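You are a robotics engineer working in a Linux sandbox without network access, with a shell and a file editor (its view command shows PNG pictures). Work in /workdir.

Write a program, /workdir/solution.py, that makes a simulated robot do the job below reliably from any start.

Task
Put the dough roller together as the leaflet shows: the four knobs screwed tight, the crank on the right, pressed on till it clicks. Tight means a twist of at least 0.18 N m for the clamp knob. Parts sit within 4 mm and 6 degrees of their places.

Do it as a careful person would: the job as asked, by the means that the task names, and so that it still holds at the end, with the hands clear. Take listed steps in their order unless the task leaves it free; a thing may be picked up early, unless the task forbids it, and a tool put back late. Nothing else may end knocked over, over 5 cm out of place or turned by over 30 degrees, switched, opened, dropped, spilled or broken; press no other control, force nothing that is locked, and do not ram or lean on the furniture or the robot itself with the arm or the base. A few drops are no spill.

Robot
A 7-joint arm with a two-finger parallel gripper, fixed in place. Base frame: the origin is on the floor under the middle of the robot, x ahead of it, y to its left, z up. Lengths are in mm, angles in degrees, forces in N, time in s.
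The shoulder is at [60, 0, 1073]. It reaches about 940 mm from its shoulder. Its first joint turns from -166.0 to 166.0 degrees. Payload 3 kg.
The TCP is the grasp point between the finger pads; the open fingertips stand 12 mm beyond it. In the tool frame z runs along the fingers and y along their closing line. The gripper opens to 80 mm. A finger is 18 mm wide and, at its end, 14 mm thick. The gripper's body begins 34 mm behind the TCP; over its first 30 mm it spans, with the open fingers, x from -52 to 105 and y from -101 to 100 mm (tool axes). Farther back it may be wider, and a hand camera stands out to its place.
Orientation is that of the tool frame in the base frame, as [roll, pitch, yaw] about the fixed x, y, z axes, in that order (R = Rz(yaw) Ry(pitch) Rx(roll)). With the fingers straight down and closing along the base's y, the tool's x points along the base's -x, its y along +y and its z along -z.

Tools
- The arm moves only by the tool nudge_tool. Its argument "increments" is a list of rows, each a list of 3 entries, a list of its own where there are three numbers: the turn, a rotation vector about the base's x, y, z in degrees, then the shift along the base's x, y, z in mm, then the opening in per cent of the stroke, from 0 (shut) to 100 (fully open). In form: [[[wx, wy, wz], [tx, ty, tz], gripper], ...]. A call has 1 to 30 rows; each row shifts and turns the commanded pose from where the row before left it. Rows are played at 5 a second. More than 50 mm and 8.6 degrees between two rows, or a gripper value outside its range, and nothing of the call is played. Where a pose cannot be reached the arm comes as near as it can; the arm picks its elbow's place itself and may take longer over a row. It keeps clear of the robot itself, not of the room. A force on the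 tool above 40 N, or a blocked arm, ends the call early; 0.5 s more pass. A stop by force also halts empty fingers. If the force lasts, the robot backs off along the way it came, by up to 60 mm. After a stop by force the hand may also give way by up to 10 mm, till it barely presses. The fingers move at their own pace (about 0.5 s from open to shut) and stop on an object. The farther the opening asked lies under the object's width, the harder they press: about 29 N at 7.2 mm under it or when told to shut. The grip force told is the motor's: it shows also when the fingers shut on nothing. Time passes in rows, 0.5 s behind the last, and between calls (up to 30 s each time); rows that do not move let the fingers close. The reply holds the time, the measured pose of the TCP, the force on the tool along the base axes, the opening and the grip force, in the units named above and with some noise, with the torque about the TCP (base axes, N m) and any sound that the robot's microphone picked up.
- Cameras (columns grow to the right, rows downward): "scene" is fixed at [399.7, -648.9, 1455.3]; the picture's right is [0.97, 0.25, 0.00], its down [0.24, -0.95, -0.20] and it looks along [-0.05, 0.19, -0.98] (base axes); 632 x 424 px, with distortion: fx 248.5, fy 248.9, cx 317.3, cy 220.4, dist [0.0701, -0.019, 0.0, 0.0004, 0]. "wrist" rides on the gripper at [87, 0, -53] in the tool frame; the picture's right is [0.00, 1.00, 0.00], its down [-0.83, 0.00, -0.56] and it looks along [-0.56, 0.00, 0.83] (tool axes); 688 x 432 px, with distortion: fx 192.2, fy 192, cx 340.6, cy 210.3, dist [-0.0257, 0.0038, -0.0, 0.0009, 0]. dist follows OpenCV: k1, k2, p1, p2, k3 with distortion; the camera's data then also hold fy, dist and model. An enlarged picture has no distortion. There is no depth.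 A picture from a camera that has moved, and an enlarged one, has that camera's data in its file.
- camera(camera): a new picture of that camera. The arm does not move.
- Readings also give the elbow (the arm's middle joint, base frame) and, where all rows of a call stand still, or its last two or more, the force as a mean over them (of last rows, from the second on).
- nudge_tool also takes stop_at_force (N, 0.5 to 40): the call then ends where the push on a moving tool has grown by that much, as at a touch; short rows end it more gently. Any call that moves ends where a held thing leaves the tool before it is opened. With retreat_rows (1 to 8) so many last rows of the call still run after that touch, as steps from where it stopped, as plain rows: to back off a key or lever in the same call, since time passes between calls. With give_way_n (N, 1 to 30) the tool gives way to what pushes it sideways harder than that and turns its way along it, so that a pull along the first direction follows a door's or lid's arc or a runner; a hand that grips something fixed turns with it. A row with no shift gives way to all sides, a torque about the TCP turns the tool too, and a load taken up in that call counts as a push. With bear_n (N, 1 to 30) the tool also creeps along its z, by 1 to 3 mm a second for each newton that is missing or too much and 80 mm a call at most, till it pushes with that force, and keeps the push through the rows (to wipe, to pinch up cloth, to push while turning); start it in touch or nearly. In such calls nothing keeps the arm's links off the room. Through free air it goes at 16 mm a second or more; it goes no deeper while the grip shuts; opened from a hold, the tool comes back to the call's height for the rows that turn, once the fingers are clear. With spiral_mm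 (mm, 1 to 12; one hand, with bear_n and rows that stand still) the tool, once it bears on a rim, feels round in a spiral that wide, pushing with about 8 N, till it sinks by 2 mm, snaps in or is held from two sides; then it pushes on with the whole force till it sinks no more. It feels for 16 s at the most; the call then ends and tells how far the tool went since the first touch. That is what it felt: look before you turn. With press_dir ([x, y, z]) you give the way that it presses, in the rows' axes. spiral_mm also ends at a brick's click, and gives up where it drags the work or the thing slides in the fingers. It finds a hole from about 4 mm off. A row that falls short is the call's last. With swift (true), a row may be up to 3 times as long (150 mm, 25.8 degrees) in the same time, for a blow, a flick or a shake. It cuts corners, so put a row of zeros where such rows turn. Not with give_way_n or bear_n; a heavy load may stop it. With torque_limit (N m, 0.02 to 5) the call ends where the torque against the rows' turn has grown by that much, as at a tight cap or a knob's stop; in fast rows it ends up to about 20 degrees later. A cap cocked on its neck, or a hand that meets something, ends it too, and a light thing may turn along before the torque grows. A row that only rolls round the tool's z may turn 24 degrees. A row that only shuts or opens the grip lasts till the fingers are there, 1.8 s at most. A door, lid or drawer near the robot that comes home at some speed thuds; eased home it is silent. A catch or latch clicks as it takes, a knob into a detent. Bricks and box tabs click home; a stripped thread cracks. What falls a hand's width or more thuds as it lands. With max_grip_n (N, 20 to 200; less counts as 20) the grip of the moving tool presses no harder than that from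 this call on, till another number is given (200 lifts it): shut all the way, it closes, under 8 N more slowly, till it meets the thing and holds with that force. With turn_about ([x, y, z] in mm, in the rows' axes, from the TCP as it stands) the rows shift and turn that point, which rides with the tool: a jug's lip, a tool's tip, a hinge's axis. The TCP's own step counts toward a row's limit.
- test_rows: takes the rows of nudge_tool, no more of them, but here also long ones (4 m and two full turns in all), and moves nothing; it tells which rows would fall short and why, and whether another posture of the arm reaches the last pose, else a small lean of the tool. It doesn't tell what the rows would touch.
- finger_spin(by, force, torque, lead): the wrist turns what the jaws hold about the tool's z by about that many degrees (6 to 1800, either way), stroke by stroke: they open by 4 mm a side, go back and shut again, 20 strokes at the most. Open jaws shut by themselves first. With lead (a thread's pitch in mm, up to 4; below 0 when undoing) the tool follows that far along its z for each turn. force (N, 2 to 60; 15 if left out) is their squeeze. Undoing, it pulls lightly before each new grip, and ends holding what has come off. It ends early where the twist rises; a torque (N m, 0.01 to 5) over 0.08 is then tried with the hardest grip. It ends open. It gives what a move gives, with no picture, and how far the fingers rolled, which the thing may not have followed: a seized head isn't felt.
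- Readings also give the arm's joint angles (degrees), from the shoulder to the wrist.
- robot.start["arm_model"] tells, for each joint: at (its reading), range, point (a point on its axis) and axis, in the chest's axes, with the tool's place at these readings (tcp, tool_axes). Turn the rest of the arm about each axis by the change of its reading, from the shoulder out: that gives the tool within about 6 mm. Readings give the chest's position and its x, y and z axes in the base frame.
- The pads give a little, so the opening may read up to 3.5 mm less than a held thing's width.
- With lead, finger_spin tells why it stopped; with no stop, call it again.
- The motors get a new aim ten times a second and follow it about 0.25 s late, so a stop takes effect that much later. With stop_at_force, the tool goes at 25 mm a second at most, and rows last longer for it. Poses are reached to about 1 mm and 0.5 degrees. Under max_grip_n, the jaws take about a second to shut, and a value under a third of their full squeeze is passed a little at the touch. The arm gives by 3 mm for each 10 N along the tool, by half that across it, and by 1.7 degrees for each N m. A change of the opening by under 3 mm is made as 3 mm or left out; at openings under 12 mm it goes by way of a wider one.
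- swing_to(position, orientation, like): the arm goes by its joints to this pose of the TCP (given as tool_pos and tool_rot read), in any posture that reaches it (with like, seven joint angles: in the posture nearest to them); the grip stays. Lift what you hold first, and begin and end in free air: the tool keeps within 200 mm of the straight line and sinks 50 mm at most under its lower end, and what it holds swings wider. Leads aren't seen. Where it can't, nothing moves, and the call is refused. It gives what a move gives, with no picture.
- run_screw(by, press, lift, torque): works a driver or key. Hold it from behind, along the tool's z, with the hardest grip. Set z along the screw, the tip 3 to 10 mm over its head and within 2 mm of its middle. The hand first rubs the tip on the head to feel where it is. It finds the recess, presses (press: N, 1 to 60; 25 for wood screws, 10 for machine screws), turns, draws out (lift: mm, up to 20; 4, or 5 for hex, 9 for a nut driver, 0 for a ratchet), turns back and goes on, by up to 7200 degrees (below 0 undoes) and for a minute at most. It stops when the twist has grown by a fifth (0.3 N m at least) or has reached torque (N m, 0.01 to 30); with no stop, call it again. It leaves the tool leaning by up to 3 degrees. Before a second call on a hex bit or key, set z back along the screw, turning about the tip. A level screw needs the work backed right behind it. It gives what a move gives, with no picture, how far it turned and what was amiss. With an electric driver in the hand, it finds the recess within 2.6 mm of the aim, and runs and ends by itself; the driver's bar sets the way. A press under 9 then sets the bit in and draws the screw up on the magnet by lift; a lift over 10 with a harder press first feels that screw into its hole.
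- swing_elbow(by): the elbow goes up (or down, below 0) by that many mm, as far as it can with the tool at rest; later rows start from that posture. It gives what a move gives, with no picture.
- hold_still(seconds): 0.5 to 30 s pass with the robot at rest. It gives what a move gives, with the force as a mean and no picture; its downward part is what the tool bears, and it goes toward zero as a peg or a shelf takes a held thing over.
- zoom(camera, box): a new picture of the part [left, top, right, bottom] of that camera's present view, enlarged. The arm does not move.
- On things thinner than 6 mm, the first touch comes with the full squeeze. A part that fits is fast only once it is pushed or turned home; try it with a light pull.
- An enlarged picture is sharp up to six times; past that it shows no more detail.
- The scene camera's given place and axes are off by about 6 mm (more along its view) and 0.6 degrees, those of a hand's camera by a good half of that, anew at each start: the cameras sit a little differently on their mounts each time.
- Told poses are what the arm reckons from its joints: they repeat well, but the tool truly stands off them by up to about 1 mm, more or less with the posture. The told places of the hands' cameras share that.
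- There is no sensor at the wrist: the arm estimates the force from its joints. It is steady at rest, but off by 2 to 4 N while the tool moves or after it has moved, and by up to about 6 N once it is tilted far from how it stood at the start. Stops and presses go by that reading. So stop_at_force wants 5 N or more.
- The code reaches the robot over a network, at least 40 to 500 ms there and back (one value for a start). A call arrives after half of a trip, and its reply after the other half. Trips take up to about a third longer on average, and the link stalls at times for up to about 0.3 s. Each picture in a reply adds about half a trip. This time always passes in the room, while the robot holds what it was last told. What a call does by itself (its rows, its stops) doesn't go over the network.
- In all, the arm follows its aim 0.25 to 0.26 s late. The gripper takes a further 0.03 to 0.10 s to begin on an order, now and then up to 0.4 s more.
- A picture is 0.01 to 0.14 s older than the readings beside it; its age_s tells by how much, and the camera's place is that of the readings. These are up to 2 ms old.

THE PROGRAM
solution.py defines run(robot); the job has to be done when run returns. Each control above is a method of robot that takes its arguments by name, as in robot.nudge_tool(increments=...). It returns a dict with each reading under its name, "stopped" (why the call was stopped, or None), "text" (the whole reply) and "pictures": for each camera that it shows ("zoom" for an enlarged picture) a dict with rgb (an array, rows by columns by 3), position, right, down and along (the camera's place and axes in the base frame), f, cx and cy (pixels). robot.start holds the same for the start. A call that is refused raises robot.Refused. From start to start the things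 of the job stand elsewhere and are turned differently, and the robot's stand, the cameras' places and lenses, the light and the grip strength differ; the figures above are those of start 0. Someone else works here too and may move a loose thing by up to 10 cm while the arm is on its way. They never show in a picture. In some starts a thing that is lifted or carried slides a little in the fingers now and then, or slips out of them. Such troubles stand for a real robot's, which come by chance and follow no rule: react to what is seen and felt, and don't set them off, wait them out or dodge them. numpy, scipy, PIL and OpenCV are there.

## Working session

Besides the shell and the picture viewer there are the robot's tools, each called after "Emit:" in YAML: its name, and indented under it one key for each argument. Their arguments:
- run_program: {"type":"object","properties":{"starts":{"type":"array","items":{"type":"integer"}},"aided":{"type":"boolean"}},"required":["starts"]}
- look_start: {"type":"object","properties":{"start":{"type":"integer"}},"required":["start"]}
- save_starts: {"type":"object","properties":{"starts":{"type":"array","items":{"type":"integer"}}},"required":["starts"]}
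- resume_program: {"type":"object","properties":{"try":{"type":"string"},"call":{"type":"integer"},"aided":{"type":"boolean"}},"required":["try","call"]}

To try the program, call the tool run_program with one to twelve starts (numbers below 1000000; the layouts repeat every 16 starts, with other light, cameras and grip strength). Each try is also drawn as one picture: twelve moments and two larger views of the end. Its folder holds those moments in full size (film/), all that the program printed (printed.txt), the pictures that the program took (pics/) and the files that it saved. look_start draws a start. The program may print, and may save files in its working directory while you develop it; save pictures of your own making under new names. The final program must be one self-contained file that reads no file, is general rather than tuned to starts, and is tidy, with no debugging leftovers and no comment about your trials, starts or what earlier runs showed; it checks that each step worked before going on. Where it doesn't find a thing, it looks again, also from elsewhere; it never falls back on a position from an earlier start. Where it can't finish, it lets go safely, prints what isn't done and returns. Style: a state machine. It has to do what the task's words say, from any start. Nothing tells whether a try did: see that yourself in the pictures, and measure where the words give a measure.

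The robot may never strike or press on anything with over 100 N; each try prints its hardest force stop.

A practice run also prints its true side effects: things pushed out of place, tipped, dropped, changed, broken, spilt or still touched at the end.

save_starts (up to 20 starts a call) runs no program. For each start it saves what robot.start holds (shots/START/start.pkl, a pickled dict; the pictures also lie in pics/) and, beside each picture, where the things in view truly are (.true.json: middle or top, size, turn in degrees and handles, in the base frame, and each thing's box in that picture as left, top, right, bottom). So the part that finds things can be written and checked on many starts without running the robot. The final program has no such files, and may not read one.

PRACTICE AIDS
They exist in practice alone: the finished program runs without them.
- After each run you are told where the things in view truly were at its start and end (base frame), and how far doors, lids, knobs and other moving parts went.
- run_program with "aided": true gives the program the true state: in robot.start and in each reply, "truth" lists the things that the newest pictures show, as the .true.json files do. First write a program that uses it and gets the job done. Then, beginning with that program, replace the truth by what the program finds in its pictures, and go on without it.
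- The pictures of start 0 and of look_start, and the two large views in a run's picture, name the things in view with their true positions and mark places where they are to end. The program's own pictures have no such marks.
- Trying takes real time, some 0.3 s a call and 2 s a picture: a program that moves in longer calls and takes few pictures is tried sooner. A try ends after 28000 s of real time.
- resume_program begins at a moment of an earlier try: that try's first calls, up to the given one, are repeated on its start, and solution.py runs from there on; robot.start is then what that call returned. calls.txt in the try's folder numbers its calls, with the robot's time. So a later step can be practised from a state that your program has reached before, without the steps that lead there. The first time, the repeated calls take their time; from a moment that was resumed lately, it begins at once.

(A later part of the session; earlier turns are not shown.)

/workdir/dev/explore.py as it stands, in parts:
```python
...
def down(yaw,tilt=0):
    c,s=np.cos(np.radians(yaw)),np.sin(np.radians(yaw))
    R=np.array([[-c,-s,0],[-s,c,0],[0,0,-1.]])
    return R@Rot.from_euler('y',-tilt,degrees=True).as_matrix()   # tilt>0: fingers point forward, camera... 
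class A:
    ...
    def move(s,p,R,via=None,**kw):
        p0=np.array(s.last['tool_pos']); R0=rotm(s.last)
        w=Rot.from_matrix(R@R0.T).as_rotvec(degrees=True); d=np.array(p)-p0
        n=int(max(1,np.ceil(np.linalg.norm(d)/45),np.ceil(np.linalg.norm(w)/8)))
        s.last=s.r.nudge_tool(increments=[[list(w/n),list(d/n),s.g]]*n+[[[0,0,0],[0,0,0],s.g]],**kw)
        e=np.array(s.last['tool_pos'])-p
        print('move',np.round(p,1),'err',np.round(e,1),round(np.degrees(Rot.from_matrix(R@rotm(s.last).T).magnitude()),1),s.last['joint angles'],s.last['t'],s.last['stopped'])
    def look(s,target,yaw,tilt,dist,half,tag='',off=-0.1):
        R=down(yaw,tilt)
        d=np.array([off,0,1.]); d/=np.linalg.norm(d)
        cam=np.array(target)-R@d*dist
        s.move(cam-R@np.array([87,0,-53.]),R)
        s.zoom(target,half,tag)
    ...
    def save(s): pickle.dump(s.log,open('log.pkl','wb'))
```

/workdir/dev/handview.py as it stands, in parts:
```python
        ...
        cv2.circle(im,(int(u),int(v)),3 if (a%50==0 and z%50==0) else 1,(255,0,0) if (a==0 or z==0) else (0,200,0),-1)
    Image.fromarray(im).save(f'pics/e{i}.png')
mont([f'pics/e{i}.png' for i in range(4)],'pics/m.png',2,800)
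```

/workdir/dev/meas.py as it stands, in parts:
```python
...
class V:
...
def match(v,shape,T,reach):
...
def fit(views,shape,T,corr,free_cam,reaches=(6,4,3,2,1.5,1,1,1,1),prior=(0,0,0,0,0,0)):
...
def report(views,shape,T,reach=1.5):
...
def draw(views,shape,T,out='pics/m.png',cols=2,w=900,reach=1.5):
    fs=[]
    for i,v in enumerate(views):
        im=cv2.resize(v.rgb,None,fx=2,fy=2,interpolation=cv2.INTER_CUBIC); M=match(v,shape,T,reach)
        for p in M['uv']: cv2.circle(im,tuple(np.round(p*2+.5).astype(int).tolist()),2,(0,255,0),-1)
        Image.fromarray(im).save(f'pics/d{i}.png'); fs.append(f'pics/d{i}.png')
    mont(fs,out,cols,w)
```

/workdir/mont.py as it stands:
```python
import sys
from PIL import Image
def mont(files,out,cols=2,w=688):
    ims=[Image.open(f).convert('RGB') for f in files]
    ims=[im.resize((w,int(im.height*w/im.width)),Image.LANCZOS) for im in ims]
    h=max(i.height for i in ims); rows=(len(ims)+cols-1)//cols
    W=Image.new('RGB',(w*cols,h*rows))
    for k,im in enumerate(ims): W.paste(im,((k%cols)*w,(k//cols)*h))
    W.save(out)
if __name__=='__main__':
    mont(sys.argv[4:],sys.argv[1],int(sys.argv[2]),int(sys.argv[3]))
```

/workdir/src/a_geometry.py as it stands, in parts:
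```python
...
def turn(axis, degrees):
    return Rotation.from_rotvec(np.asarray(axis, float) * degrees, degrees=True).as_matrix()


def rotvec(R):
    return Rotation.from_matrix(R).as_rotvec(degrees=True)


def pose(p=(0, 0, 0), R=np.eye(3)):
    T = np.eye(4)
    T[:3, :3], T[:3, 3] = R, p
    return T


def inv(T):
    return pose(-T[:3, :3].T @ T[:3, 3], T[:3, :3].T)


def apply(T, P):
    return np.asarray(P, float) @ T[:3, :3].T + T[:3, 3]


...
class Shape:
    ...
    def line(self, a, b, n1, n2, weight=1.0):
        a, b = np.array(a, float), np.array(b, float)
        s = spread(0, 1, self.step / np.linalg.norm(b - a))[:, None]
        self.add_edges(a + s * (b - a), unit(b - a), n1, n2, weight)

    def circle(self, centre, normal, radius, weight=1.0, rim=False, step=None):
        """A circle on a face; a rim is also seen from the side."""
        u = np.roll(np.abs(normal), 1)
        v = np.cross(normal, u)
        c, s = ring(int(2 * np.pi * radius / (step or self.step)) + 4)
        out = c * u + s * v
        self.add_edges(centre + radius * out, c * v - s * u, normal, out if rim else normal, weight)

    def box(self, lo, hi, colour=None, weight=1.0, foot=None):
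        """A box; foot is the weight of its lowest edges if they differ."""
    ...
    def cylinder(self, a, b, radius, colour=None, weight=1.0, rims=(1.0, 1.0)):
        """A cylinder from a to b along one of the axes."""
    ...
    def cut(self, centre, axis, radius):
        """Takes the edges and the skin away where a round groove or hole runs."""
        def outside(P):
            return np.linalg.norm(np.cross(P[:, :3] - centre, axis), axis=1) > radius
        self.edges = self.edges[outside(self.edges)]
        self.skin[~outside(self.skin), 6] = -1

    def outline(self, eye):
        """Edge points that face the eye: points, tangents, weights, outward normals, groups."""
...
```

```bash
cd /workdir && cat > dev/m1.py <<'EOF'
from meas import *
L=pickle.load(open('runs/004_start6/log.pkl','rb'))
def frame(H=72,W=89,ly=(-61.5,-47),lx=60,P=20):
    s=Shape('frame')
    s.box([-109.5,-69.5,1],[109.5,69.5,P-1.5],foot=.3,weight=.3)
    for x in (-W,W):
        s.box([x-8,-38,P],[x+8,38,H])
        s.cut([x,0,H],X,7)
        for y in (-26,26): s.cylinder([x,y,H],[x,y,143],3.8,rims=(0,0),weight=.3); s.circle(np.array([x,y,144.]),Z,3.1,step=1)
    for a,b in (((-lx,ly[0]),(lx,ly[0])),((-lx,ly[1]),(lx,ly[1])),((-lx,ly[0]),(-lx,ly[1])),((lx,ly[0]),(lx,ly[1]))): s.line([*a,P],[*b,P],Z,Z)
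    return s
s=frame()
T=pose([460,-390,740],turn(Z,-158))
vs=[V(l['pic']) for l in L[:12]]
T,corr=fit(vs,s,T,np.eye(4),1)
report(vs,s,T,1.5)
for v in vs:
    v.told0=v.told; fit([v],s,T,corr,0,reaches=(2,1,1,1),prior=(0,0,0,1e9,1e9,0))
pickle.dump(corr,open('pics/corr6.pkl','wb'))
draw([vs[i] for i in (8,10)],s,T)
EOF
python3 dev/m1.py | cut -c1-110
```

```text
pose [ 459.26 -389.77  740.66] [-3.3000e-01 -9.0000e-02 -1.5839e+02] corr [ 1.22  1.98 -0.56] [ 0.2  -0.07  0.
flank r=3.8    [ 89.   26.  107.5] n=357 -> [ 88.3  26.4 107.5] dr=-0.03 mad=0.26
flank r=3.8    [ 89.  -26.  107.5] n=272 -> [ 89.  -26.4 107.5] dr=-0.39 mad=0.42
flank r=3.8    [-89.   26.  107.5] n=449 -> [-88.6  26.3 107.5] dr=-0.10 mad=0.24
flank r=3.8    [-89.  -26.  107.5] n=306 -> [-89.2 -26.2 107.5] dr=-0.19 mad=0.47
line x         [  0.  -69.5   1. ] n=104 -> [  0.  -69.9   2.8] dr=0.00 mad=0.12
line x         [  0.  -69.5  18.5] n=530 -> [  0.  -69.9  16.7] dr=0.00 mad=0.13
line x         [ 0.  69.5 18.5] n=739 -> [ 0.  70.2 17. ] dr=0.00 mad=0.16
line y         [109.5  -0.    1. ] n=85 -> [109.7  -0.    2. ] dr=0.00 mad=0.17
line y         [-109.5   -0.    18.5] n=188 -> [-109.9    0.    18.1] dr=0.00 mad=0.16
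line y         [109.5  -0.   18.5] n=195 -> [110.2   0.   17.8] dr=0.00 mad=0.19
line z         [109.5 -69.5   9.8] n=12 -> [108.5 -70.    9.7] dr=0.00 mad=0.17
line x         [-89. -38.  20.] n=15 -> [-89.  -38.1  19.8] dr=0.00 mad=0.17
line x         [-89. -38.  72.] n=43 -> [-89.  -38.4  73.6] dr=0.00 mad=0.42
line x         [-89.  38.  72.] n=42 -> [-89.   38.1  73.3] dr=0.00 mad=0.21
line y         [-81.   0.  20.] n=243 -> [-80.3  -0.   21.8] dr=0.00 mad=0.13
line y         [-97.   0.  72.] n=138 -> [-96.5   0.   73.8] dr=0.00 mad=0.12
line y         [-81.   0.  72.] n=199 -> [-80.7   0.   73.9] dr=0.00 mad=0.09
line z         [-97. -38.  46.] n=51 -> [-96.4 -38.3  46. ] dr=0.00 mad=0.17
line z         [-97.  38.  46.] n=17 -> [-96.9  37.5  46. ] dr=0.00 mad=0.05
line z         [-81. -38.  46.] n=161 -> [-80.5 -37.9  46. ] dr=0.00 mad=0.10
line z         [-81.  38.  46.] n=185 -> [-80.8  37.8  46. ] dr=0.00 mad=0.15
circle r=3.1   [-89. -26. 144.] n=104 -> [-88.8 -26.9 143.3] dr=0.00 mad=0.42
circle r=3.1   [-89.  26. 144.] n=197 -> [-88.6  26.3 143.7] dr=-0.08 mad=0.22
line x         [ 89. -38.  20.] n=15 -> [ 89.  -38.   19.8] dr=0.00 mad=0.16
line x         [ 89. -38.  72.] n=41 -> [ 89.  -38.2  73.9] dr=0.00 mad=0.26
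line x         [89. 38. 72.] n=40 -> [89.  37.9 72.6] dr=0.00 mad=0.14
line y         [81.  0. 20.] n=200 -> [80.3 -0.  22. ] dr=0.00 mad=0.20
line y         [97.  0. 20.] n=40 -> [96.2  0.  20.3] dr=0.00 mad=0.05
line y         [81.  0. 72.] n=166 -> [80.6 -0.  74. ] dr=0.00 mad=0.27
line y         [97.  0. 72.] n=104 -> [96.4  0.  74. ] dr=0.00 mad=0.21
line z         [ 81. -38.  46.] n=151 -> [ 80.5 -37.8  46. ] dr=0.00 mad=0.18
line z         [81. 38. 46.] n=131 -> [80.6 37.7 46. ] dr=0.00 mad=0.18
line z         [ 97. -38.  46.] n=66 -> [ 95.8 -38.8  46. ] dr=0.00 mad=0.40
line z         [97. 38. 46.] n=51 -> [96.2 37.9 46. ] dr=0.00 mad=0.14
circle r=3.1   [ 89. -26. 144.] n=116 -> [ 88.7 -26.7 143.6] dr=-0.01 mad=0.34
circle r=3.1   [ 89.  26. 144.] n=141 -> [ 88.8  26.2 144.1] dr=0.00 mad=0.26
line x         [  0.  -61.5  20. ] n=396 -> [ -0.  -61.6  19.9] dr=0.00 mad=0.08
line x         [  0. -47.  20.] n=405 -> [ -0.  -47.   19.6] dr=0.00 mad=0.14
line y         [-60.  -54.2  20. ] n=45 -> [-60.3 -54.3  20.9] dr=0.00 mad=0.11
line y         [ 60.  -54.2  20. ] n=47 -> [ 60.5 -54.2  20.8] dr=0.00 mad=0.11
pose [ 459.21 -389.85  740.83] [-3.3000e-01 -9.0000e-02 -1.5837e+02] corr [ 1.22  1.98 -0.56] [ 0.2  -0.07  0.
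pose [ 458.37 -389.33  740.72] [-3.3000e-01 -9.0000e-02 -1.5828e+02] corr [ 1.22  1.98 -0.56] [ 0.2  -0.07  0.
pose [ 459.49 -389.7   741.07] [-3.3000e-01 -9.0000e-02 -1.5838e+02] corr [ 1.22  1.98 -0.56] [ 0.2  -0.07  0.
pose [ 460.01 -389.95  739.38] [-3.300e-01 -9.000e-02 -1.584e+02] corr [ 1.22  1.98 -0.56] [ 0.2  -0.07  0.3 ]
pose [ 458.81 -389.87  741.02] [-3.3000e-01 -9.0000e-02 -1.5842e+02] corr [ 1.22  1.98 -0.56] [ 0.2  -0.07  0.
pose [ 459.41 -390.05  741.04] [-3.3000e-01 -9.0000e-02 -1.5843e+02] corr [ 1.22  1.98 -0.56] [ 0.2  -0.07  0.
pose [ 459.64 -389.75  740.74] [-3.3000e-01 -9.0000e-02 -1.5832e+02] corr [ 1.22  1.98 -0.56] [ 0.2  -0.07  0.
pose [ 459.21 -390.1   741.28] [-3.3000e-01 -9.0000e-02 -1.5824e+02] corr [ 1.22  1.98 -0.56] [ 0.2  -0.07  0.
pose [ 459.12 -390.09  741.66] [-3.3000e-01 -9.0000e-02 -1.5816e+02] corr [ 1.22  1.98 -0.56] [ 0.2  -0.07  0.
pose [ 460.3  -389.56  741.42] [-3.3000e-01 -9.0000e-02 -1.5841e+02] corr [ 1.22  1.98 -0.56] [ 0.2  -0.07  0.
pose [ 458.88 -390.14  741.04] [-3.300e-01 -9.000e-02 -1.584e+02] corr [ 1.22  1.98 -0.56] [ 0.2  -0.07  0.3 ]
pose [ 460.1  -389.63  740.21] [-3.3000e-01 -9.0000e-02 -1.5835e+02] corr [ 1.22  1.98 -0.56] [ 0.2  -0.07  0.
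```

View /workdir/pics/m.png

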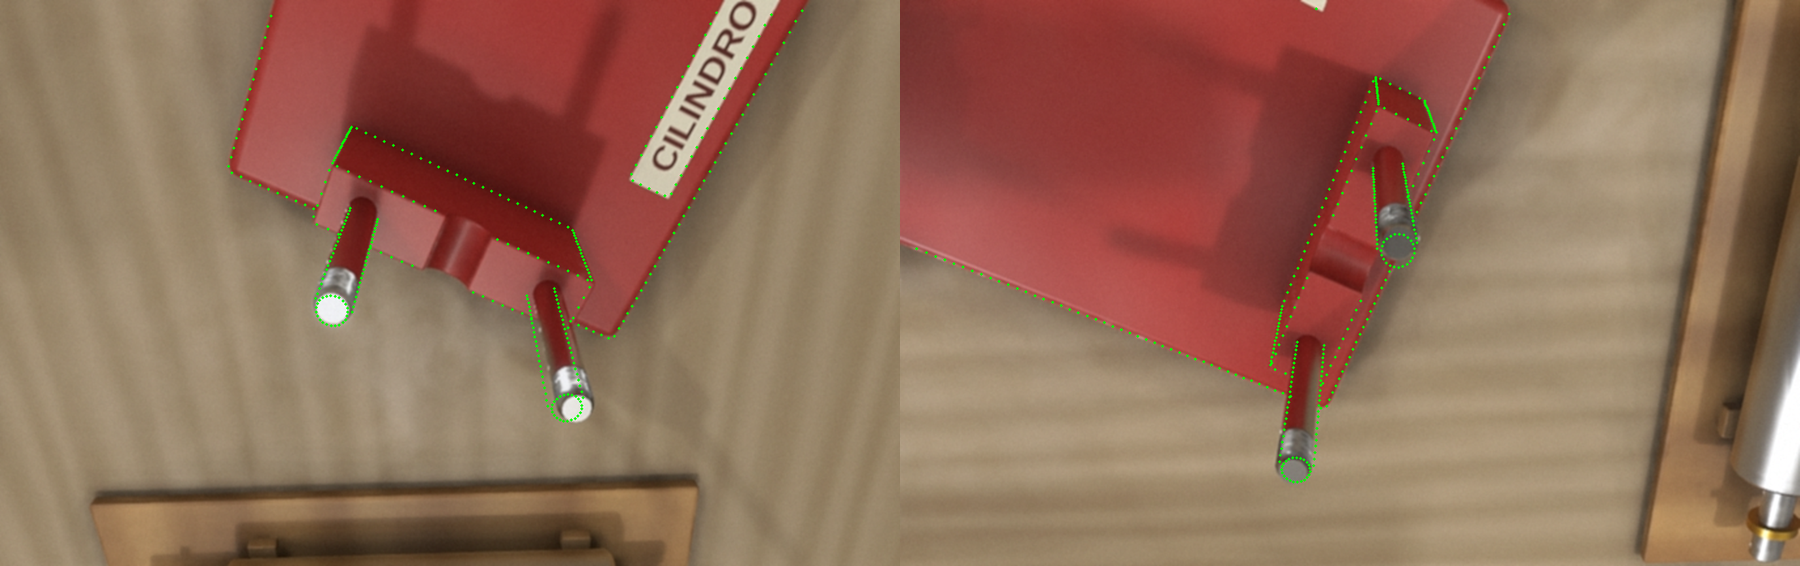

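```bash
cd /workdir && cat >> dev/meas.py <<'EOF'
def dims(sets,make,par,free,corr,free_cam=0,flat=True,reaches=(2,1.5,1.2,1,.8,.8,.8,.8),jit=True):
    """sets: list of [views,T]"""
    allv=[v for vs,_ in sets for v in vs]; off={id(v):np.eye(4) for v in allv}; nf=len(free); ns=len(sets); N=nf+6+6*ns+6*len(allv)
    for reach in reaches:
        sh=make(**par); Js=[];rs=[];ws=[]; k=0
        pert=[make(**{**par,n:par[n]+1e-4}) for n in free]
        for si,(vs,T) in enumerate(sets):
          for v in vs:
            v.cam=v.told@corr@off[id(v)]; M=match(v,sh,T,reach); m=M['m']; Rc=v.cam[:3,:3]; J=np.zeros((len(m),N))
            eye=apply(inv(T),v.cam[:3,3]); E0=sh.outline(eye)
            from scipy.spatial import cKDTree
            idx=cKDTree(E0[:,:6]).query(M['E'][:,:6])[1]
            for j,p in enumerate(pert):
                E1=p.outline(eye); i1=cKDTree(E1[:,:6]).query(E0[idx,:6])[1]; dP=(E1[i1,:3]-E0[idx,:3])/1e-4; dP[np.abs(dP).max(1)>5]=0
                J[:,j]=((dP@T[:3,:3].T)*m).sum(1)
            Jc=np.c_[-m@Rc,-np.cross(M['P']-v.cam[:3,3],m)@Rc]
            J[:,nf:nf+6]=Jc*free_cam; J[:,nf+6+6*si:nf+12+6*si]=np.c_[m,np.cross(M['P']-T[:3,3],m)]; o=nf+6+6*ns+6*k; J[:,o:o+6]=Jc*jit; k+=1
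            Js.append(J); rs.append(M['r']); ws.append(M['w'])
        J,r,w=np.vstack(Js),np.concatenate(rs),np.concatenate(ws); d=np.zeros(N)
        pr=np.r_[[.05]*nf,[1e-3]*6,[1e-3,1e-3,1e-3,1e12*flat+1e-3,1e12*flat+1e-3,1e-3]*ns,[3,3,3,3e5,3e5,3e5]*len(allv)]
        x0=np.r_[[0]*(nf+6+6*ns),np.concatenate([np.r_[off[id(v)][:3,3],np.radians(rotvec(off[id(v)][:3,:3]))] for v in allv])]
        for it in range(6):
            W=w/(1+((r-J@d)/(reach*.35))**2)**2; d=np.linalg.solve(J.T@(J*W[:,None])+np.diag(pr),J.T@(W*r)-pr*x0)
        for j,n in enumerate(free): par[n]+=d[j]
        corr=corr@pose(d[nf:nf+3],Rotation.from_rotvec(d[nf+3:nf+6]).as_matrix())
        for si,s in enumerate(sets):
            e=d[nf+6+6*si:]; s[1]=pose(s[1][:3,3]+e[:3],Rotation.from_rotvec(e[3:6]).as_matrix()@s[1][:3,:3])
        for k,v in enumerate(allv):
            e=d[nf+6+6*ns+6*k:]; off[id(v)]=off[id(v)]@pose(e[:3],Rotation.from_rotvec(e[3:6]).as_matrix())
    for v in allv: v.cam=v.told@corr@off[id(v)]
    print({k:round(float(x),2) for k,x in par.items()},'mad',np.median(np.abs(r[w>.3])).round(3),'corr',corr[:3,3].round(2),rotvec(corr[:3,:3]).round(2))
    for vs,T in sets: print(' pose',T[:3,3].round(2),Rotation.from_matrix(T[:3,:3]).as_euler('xyz',degrees=True).round(2))
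    print(' view offsets rms',np.sqrt(np.mean([np.r_[o[:3,3],rotvec(o[:3,:3])]**2 for o in off.values()],0)).round(2))
    return corr
np.set_printoptions(suppress=True,linewidth=160)
EOF
cat > dev/m1.py <<'EOF'
from meas import *
L=pickle.load(open('runs/004_start6/log.pkl','rb'))
def frame(H,W,ly0,ly1,lx,P,LZ,sy,sr,tr,top,wx,wy,px,py,pz):
    s=Shape('frame')
    s.box([-px,-py,2],[px,py,pz],foot=.3,weight=.3)
    for x in (-W,W):
        s.box([x-wx,-wy,P],[x+wx,wy,H])
        s.cut([x,0,H],X,7)
        for y in (-sy,sy): s.cylinder([x,y,H],[x,y,top-1],sr,rims=(0,0),weight=.3); s.circle(np.array([x,y,top]),Z,tr,step=1)
    for a,b in (((-lx,ly0),(lx,ly0)),((-lx,ly1),(lx,ly1)),((-lx,ly0),(-lx,ly1)),((lx,ly0),(lx,ly1))): s.line([*a,LZ],[*b,LZ],Z,Z)
    return s
par=dict(H=74.1,W=88.6,ly0=-61.6,ly1=-47.1,lx=60.2,P=20.1,LZ=20.2,sy=26.4,sr=3.9,tr=3.1,top=144,wx=8,wy=38.05,px=109.9,py=69.9,pz=18)
vs=[V(l['pic']) for l in L[:12]]
sets=[[vs,pose([459.3,-389.8,740.5],turn(Z,-158.4))]]
corr=dims(sets,frame,par,[k for k in par if k!='top'],pickle.load(open('pics/corr6.pkl','rb')),1)
pickle.dump(corr,open('pics/corr6.pkl','wb'))
def block(h,hy,hr,nr,wx,wy,both=True):
    s=Shape('b',2); s.box([-wx,-wy,-h/2],[wx,wy,h/2],foot=.3)
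    for z in (-1,1) if both else (-1,):
        s.cut([0,0,z*h/2],X,nr+.5)
        for y in (-nr,nr): s.line([-wx,y,z*h/2],[wx,y,z*h/2],Z*z,Z*z)
    for y in (-hy,hy): s.circle(np.array([0,y,h/2]),Z,hr,step=1)
    return s
def rawpose(vs,s,T):
    return fit(vs,s,T,corr,0,prior=(0,0,0,1e9,1e9,0))[0]
par=dict(h=42.1,hy=26.5,hr=4.5,nr=6.3,wx=8,wy=38.1); vs=[V(l['pic']) for l in L[17:21]]
sets=[[vs,rawpose(vs,block(**par),pose([240,-657,769],turn(Z,40)))]]; dims(sets,block,par,list(par),corr)
draw(vs[:2],block(**par),sets[0][1],'pics/m1.png',2,700)
top=lambda **k:block(both=False,**k)
par=dict(h=20.1,hy=26.5,hr=4.5,nr=6.3,wx=8,wy=38.1); vs=[V(l['pic']) for l in L[21:25]]
sets=[[vs,rawpose(vs,top(**par),pose([290,-530,758],turn(Z,-96)))]]; dims(sets,top,par,list(par),corr)
draw(vs[2:],top(**par),sets[0][1],'pics/m2.png',2,700)
def knob(h,r,tr):
    s=Shape('k',1.5); s.cylinder([0,0,-h/2],[0,0,h/2-1],r,rims=(.5,0)); s.circle(np.array([0,0,h/2]),Z,tr); return s
par=dict(h=20.1,r=12.7,tr=11.3); vs=[V(l['pic']) for l in L[25:29]]
sets=[[vs,rawpose(vs,knob(**par),pose([162,-566,758]))]]; dims(sets,knob,par,list(par),corr)
draw(vs[:2],knob(**par),sets[0][1],'pics/m3.png',2,700)
mont(['pics/m1.png','pics/m2.png','pics/m3.png'],'pics/m.png',1,1400)
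EOF
python3 dev/m1.py
```

```text
{'H': 74.47, 'W': 88.21, 'ly0': -61.36, 'ly1': -46.84, 'lx': 60.3, 'P': 21.17, 'LZ': 21.36, 'sy': 27.07, 'sr': 3.87, 'tr': 2.99, 'top': 144.0, 'wx': 7.86, 'wy': 37.71, 'px': 109.78, 'py': 69.69, 'pz': 18.34} mad 0.09 corr [ 0.9   0.51 -0.16] [-0.03 -0.01  0.35]
 pose [ 459.42 -389.84  740.01] [   0.     -0.   -158.35]
 view offsets rms [0.14 0.11 0.14 0.01 0.02 0.03]
pose [ 239.56 -657.18  769.07] [-0.   -0.   39.75] corr [ 0.9   0.51 -0.16] [-0.03 -0.01  0.35] mad 0.176
{'h': 41.78, 'hy': 26.95, 'hr': 4.61, 'nr': 6.54, 'wx': 7.9, 'wy': 37.82} mad 0.041 corr [ 0.9   0.51 -0.16] [-0.03 -0.01  0.35]
 pose [ 239.39 -656.98  769.33] [-0.   -0.   39.79]
 view offsets rms [0.05 0.09 0.05 0.01 0.01 0.01]
pose [ 289.74 -530.4   757.6 ] [  0.    -0.   -96.14] corr [ 0.9   0.51 -0.16] [-0.03 -0.01  0.35] mad 0.201
{'h': 19.5, 'hy': 27.0, 'hr': 4.59, 'nr': 6.3, 'wx': 7.9, 'wy': 37.87} mad 0.059 corr [ 0.9   0.51 -0.16] [-0.03 -0.01  0.35]
 pose [ 289.66 -530.4   758.09] [  0.    -0.   -96.12]
 view offsets rms [0.13 0.14 0.05 0.02 0.01 0.01]
pose [ 161.86 -566.35  758.71] [ 0.   -0.    0.22] corr [ 0.9   0.51 -0.16] [-0.03 -0.01  0.35] mad 0.293
{'h': 14.09, 'r': 12.85, 'tr': 11.38} mad 0.163 corr [ 0.9   0.51 -0.16] [-0.03 -0.01  0.35]
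 pose [ 161.72 -566.27  761.75] [ 0.   -0.    0.32]
 view offsets rms [0.13 0.07 0.02 0.01 0.02 0.01]
```

View /workdir/pics/m.png

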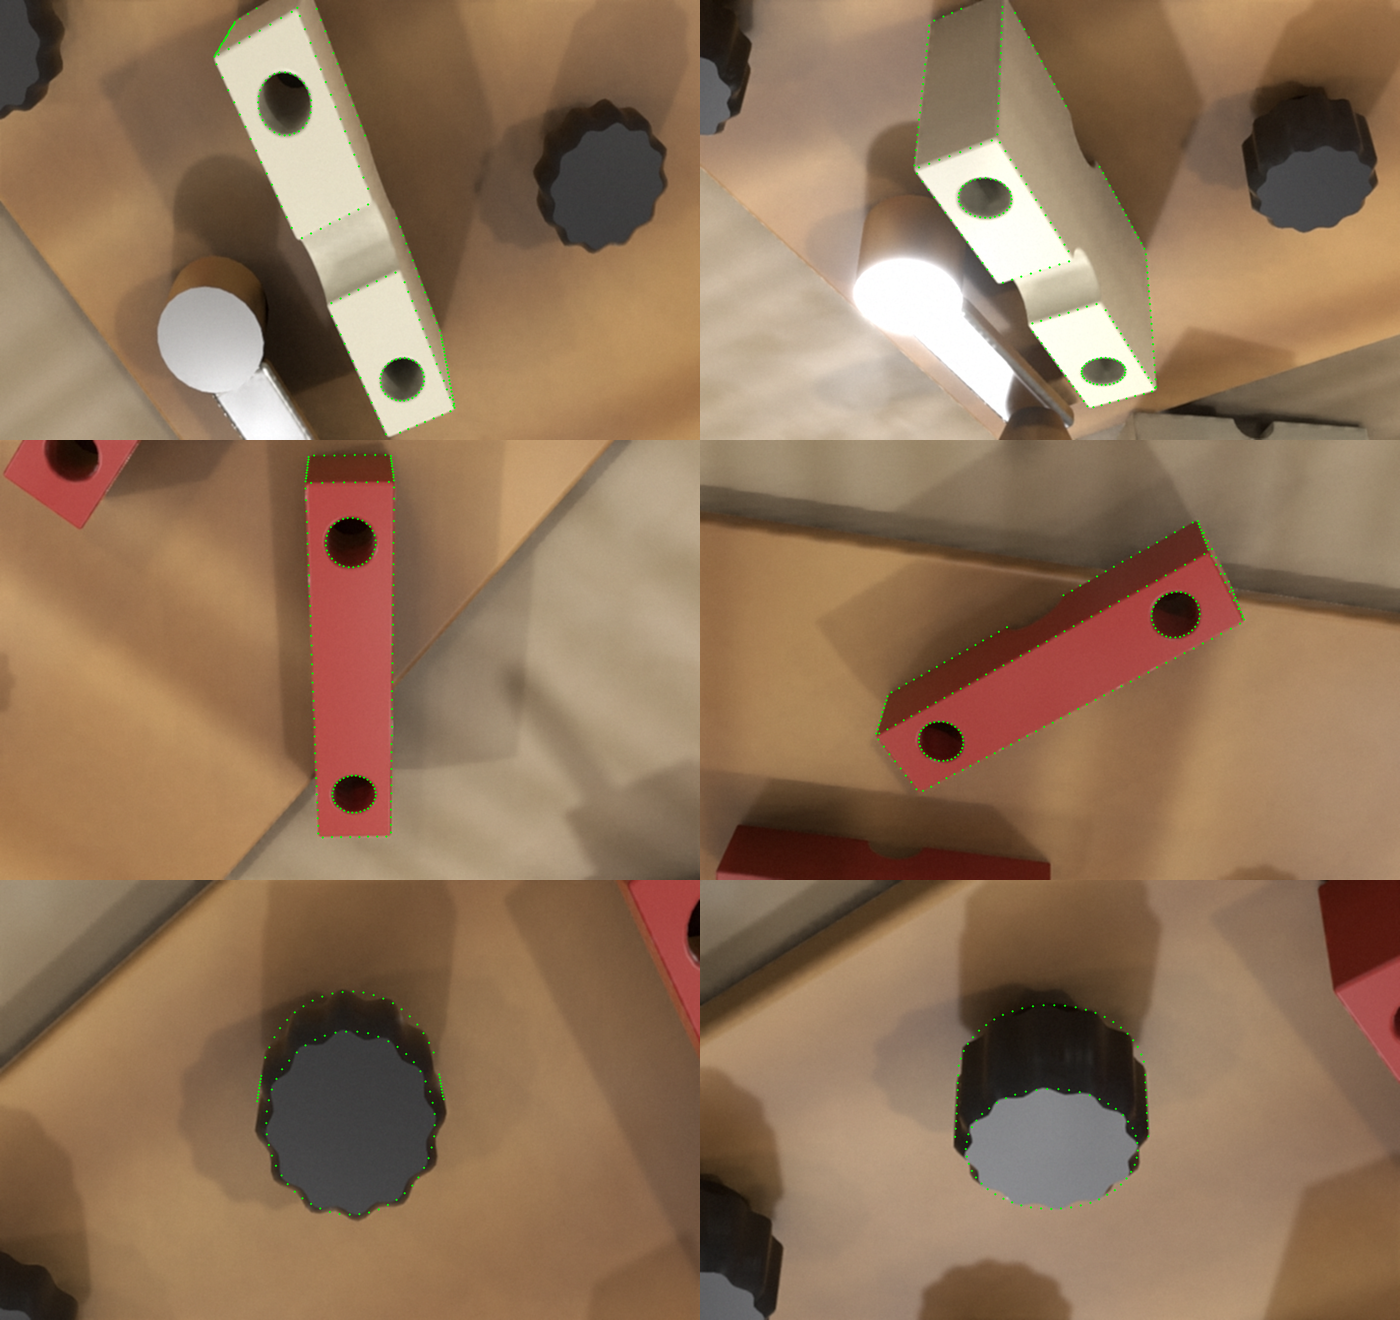

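```bash
cd /workdir && cat > solution.py <<'EOF'
import sys; sys.path.insert(0,'/workdir/dev')
from explore import *
def run(robot):
    a=A(robot)
    T=robot.start['truth']
    get=lambda n:[t for t in T if t['name']==n]
    print([t for t in T if t['name'] in('leaflet','roller cradle')])
    azi=lambda c:np.degrees(np.arctan2(c[1],c[0]-60))
    c=np.array(get('roller frame')[0]['centre'])
    for yaw,tilt in ((-90,0),(0,20),(0,-20),(90,0),(180,0)):
        a.look(c-[0,0,20],azi(c)+yaw,tilt,270,125,'frame')
    a.move(c+[0,0,200],down(azi(c)+90))
    for n in ('drive roller','plain roller'):
      c=np.array(get(n)[0]['centre'])
      for yaw,tilt,off in ((90,0,-0.1),(0,0,-0.1),(-90,0,-0.1),(-90,0,-0.45)):
        a.look(c,azi(c)+yaw,tilt,230,95 if yaw else 130,n,off=off)
    a.move(c+[0,0,250],down(azi(c)))
    c=np.array(get('crank')[0]['centre'])
    a.move(c*[.8,.8,0]+[0,0,1020],down(azi(c)))
    for yaw,tilt,off in ((0,0,-0.1),(0,15,-0.6),(80,0,-0.6),(-80,0,-0.6),(-40,0,-0.6)):
        a.look(c,azi(c)+yaw,tilt,220,55,'crank',off=off)
    c=np.array(get('parts board')[0]['centre'])
    for yaw,tilt,off in ((0,0,-0.1),(70,0,-0.3),(-70,0,-0.3)):
        a.look(c,azi(c)+yaw,tilt,320,150,'board',off=off)
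    c=np.array(get('clamp knob')[1]['centre'])
    a.move(c+[0,0,150],down(azi(c)))
    a.look(c,azi(c),10,260,25,'knob',off=-0.9)
    a.save()
EOF
```

```text
(no output)
```

Emit:
run_program:
  starts: [1]
  aided: true

```text
start 1: the program ran to its end; ended at 76 s after 48 calls; force stops 0; side effects: none; picture: runs/007_start1/film.png
truly, at the start (base frame, mm): roller frame middle [152.0, 430.0, 812.0], turned -19.0 degrees; drive roller middle [-149.0, 499.0, 768.0], turned 15.0 degrees; plain roller middle [-224.0, 470.0, 768.0], turned 15.0 degrees; tall bearing block middle [388.0, 593.0, 761.0], turned 84.0 degrees; top bearing block middle [443.0, 506.0, 758.0], turned 25.0 degrees; tall bearing block middle [338.0, 481.0, 769.0], turned 143.0 degrees; top bearing block middle [384.0, 381.0, 758.0], turned 167.0 degrees; clamp knob middle [446.0, 358.0, 758.0], turned 4.0 degrees; clamp knob middle [513.0, 341.0, 758.0], turned -72.0 degrees; clamp knob middle [438.0, 431.0, 758.0], turned -95.0 degrees; clamp knob middle [496.0, 420.0, 758.0], turned 4.0 degrees; crank middle [532.0, 549.0, 752.0], turned 135.0 degrees; parts board middle [413.0, 451.0, 751.0], turned 4.0 degrees; leaflet middle [43.0, 839.0, 873.0], turned -2.0 degrees
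truly, at the end (base frame, mm): roller frame middle [152.0, 430.0, 812.0], turned -19.0 degrees; drive roller middle [-149.0, 499.0, 768.0], turned 15.0 degrees; plain roller middle [-224.0, 470.0, 768.0], turned 15.0 degrees; tall bearing block middle [388.0, 593.0, 761.0], turned 84.0 degrees; top bearing block middle [443.0, 506.0, 758.0], turned 25.0 degrees; tall bearing block middle [338.0, 481.0, 769.0], turned 143.0 degrees; top bearing block middle [384.0, 381.0, 758.0], turned 167.0 degrees; clamp knob middle [446.0, 358.0, 758.0], turned 4.0 degrees; clamp knob middle [513.0, 341.0, 758.0], turned -72.0 degrees; clamp knob middle [438.0, 431.0, 758.0], turned -95.0 degrees; clamp knob middle [496.0, 420.0, 758.0], turned 4.0 degrees; crank middle [532.0, 549.0, 752.0], turned 135.0 degrees; parts board middle [413.0, 451.0, 751.0], turned 4.0 degrees
truly, parts that move: kitchen light switch slides from 0 (shut) to 4 (open) mm: -0 at the start, -0 to -0 on the way, -0 at the end
1 [92.1, 22.0, -16.1, 101.8, 5.5, 77.1, -4.0] 6.7 None
move [  93.2  442.6 1007.7] err [0.2 0.5 1.3] 0.1 [97.1, -13.4, -11.3, 143.1, -3.5, 50.0, -79.5] 10.2 None
move [ 139.4  371.2 1007.7] err [-0.2 -0.4 -0.1] 0.1 [104.3, -27.6, -26.7, 153.9, -15.1, 52.1, -168.2] 13.6 None
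move [ 152.  430. 1012.] err [0.7 0.  0.1] 0.3 [90.5, -14.4, -12.6, 143.5, -3.7, 50.7, -87.1] 17.1 None
move [-208.1  474.2  943.9] err [-1.1 -0.6  0.2] 0.3 [114.7, 9.2, 5.0, 127.1, -1.5, 43.8, -82.3] 19.9 None
move [-173.8  558.1  943.9] err [ 1.2 -0.2  0.8] 0.2 [118.5, 18.1, -6.2, 114.2, 2.6, 47.7, -1.8] 23.4 None
move [-89.9 523.8 943.9] err [ 0.3  0.5 -0.8] 0.2 [124.3, 9.8, -18.5, 127.1, 4.7, 43.6, 79.9] 27.0 None
move [-155.8  496.1  924.7] err [-0.5 -0.4 -0.8] 0.3 [127.8, 11.1, -14.3, 128.3, 4.0, 41.2, 88.0] 28.4 None
move [-278.9  436.8  943.9] err [ 99.7  47.3 -15.3] 139.3 [150.2, 12.2, -34.0, 128.4, 10.2, 42.0, 118.8] 30.3 None
move [-257.2  524.9  943.9] err [-0.1  1.   0.2] 0.3 [127.5, 19.6, -6.8, 112.0, 3.2, 48.4, -2.3] 34.8 None
move [-169.1  503.2  943.9] err [-0.4 -0.1  0.1] 0.2 [133.7, 11.0, -19.4, 125.5, 5.2, 44.1, 79.9] 38.2 None
move [-230.3  466.2  924.7] err [-0.5 -1.   0.2] 0.2 [132.9, 11.9, -10.9, 127.0, 3.3, 41.1, 88.6] 40.0 None
move [-224.  470. 1018.] err [0.6 0.5 0.3] 0.6 [122.7, 3.6, -1.6, 122.2, -0.6, 54.3, 0.3] 43.5 None
move [ 425.6  439.2 1020. ] err [ 1.2 -0.1 -0.4] 0.3 [89.2, 9.4, -40.5, 117.1, 7.5, 56.1, -4.6] 47.3 None
move [574.4 598.4 917.9] err [-0.5 -0.3  0.3] 0.2 [62.7, 60.5, -27.1, 50.9, 24.6, 73.2, -8.2] 49.5 None
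move [492.6 503.2 876.2] err [-0.5 -0.1  0.4] 0.2 [78.0, 33.3, -28.7, 111.9, 32.0, 26.3, -21.3] 51.5 None
move [548.6 528.7 887.6] err [ 0.  -0.1 -0.5] 0.4 [59.8, 43.3, -16.2, 83.5, 13.6, 55.4, -89.6] 54.8 None
move [509.5 562.4 887.6] err [-0.5 -0.2 -0.8] 0.4 [82.4, 51.2, -42.1, 82.2, 36.5, 60.9, 63.8] 60.0 None
move [506.2 544.8 887.6] err [-0.3 -0.2  0.7] 0.4 [79.4, 45.8, -36.6, 87.6, 30.9, 57.1, 24.4] 62.3 None
move [ 447.   494.4 1016.4] err [ 0.2 -0.9 -0. ] 0.4 [86.1, 20.2, -38.0, 104.9, 14.6, 59.5, -9.4] 64.5 None
move [ 415.6  446.8 1004.5] err [ 0.3  0.3 -0.4] 0.2 [79.1, 9.1, -28.4, 118.6, 5.1, 53.4, -73.9] 67.4 None
move [ 408.3  452.5 1004.5] err [ 0.4  0.5 -0.1] 0.2 [94.2, 10.9, -43.3, 118.5, 9.3, 53.7, 64.2] 72.1 None
move [513. 341. 908.] err [-0.2 -0.2 -0.1] 0.4 [73.1, 20.2, -36.7, 122.6, 17.7, 42.8, -12.2] 74.5 None
move [425.1 274.9 881. ] err [-1.   0.2  0.5] 0.2 [78.7, 3.8, -40.0, 152.5, 8.6, 14.5, -6.2] 76.1 None
```

```bash
cd /workdir && head -1 runs/007_start1/printed.txt; cat > dev/m2.py <<'EOF'
from meas import *
L=pickle.load(open('runs/007_start1/log.pkl','rb'))
def frame(H=74,W=88,ly0=-61.3,ly1=-46.8,lx=60.2,P=21,LZ=21.2,sy=27,sr=3.87,tr=3,top=144,wx=7.9,wy=37.8,px=109.8,py=69.8,pz=18):
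    s=Shape('frame')
    s.box([-px,-py,2],[px,py,pz],foot=.3,weight=.3)
    for x in (-W,W):
        s.box([x-wx,-wy,P],[x+wx,wy,H])
        s.cut([x,0,H],X,7)
        for y in (-sy,sy): s.cylinder([x,y,H],[x,y,top-1],sr,rims=(0,0),weight=.3); s.circle(np.array([x,y,top]),Z,tr,step=1)
    for a,b in (((-lx,ly0),(lx,ly0)),((-lx,ly1),(lx,ly1)),((-lx,ly0),(-lx,ly1)),((lx,ly0),(lx,ly1))): s.line([*a,LZ],[*b,LZ],Z,Z)
    return s
if __name__=='__main__':
  vs=[V(l['pic']) for l in L[:5]]
  T,corr=fit(vs,frame(),pose([152,430,740],turn(Z,-19)),np.eye(4),1,prior=(0,0,0,1e12,1e12,0))
  par=dict(H=74.1,W=88.1,ly0=-61.3,ly1=-46.8,lx=60.2,P=21.1,LZ=21.2,sy=27,sr=3.87,tr=3,top=144,wx=7.9,wy=37.8,px=109.8,py=69.8,pz=18)
  corr=dims([[vs,T]],frame,par,[k for k in par if k!='top'],corr,1)
  pickle.dump(corr,open('pics/corr1.pkl','wb'))
  for i,l in enumerate(L): Image.fromarray(l['pic']['rgb']).save(f'pics/e{i}.png')
  mont([f'pics/e{i}.png' for i in (5,9,13,14,15,16,17,18,21)],'pics/m.png',3,620)
EOF
python3 dev/m2.py
```

```text
[{'name': 'leaflet', 'centre': [43.0, 839.0, 873.0], 'size': [420.0, 193.0, 265.0], 'yaw': -2.0, 'tilt': 0, 'foot_top_z': [740.0, 1005.0]}]
pose [152.11 430.42 740.24] [  0.     0.   -18.53] corr [ 0.98  3.15 -4.03] [ 0.1   0.02 -0.22] mad 0.169
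{'H': 72.98, 'W': 90.29, 'ly0': -62.72, 'ly1': -48.09, 'lx': 61.65, 'P': 18.53, 'LZ': 18.21, 'sy': 27.68, 'sr': 3.99, 'tr': 3.04, 'top': 144.0, 'wx': 8.02, 'wy': 38.67, 'px': 112.62, 'py': 71.52, 'pz': 14.73} mad 0.072 corr [  0.89   6.52 -10.26] [ 0.09  0.04 -0.24]
 pose [152.18 430.35 742.3 ] [  0.     0.   -18.52]
 view offsets rms [0.06 0.09 0.17 0.02 0.01 0.02]
```

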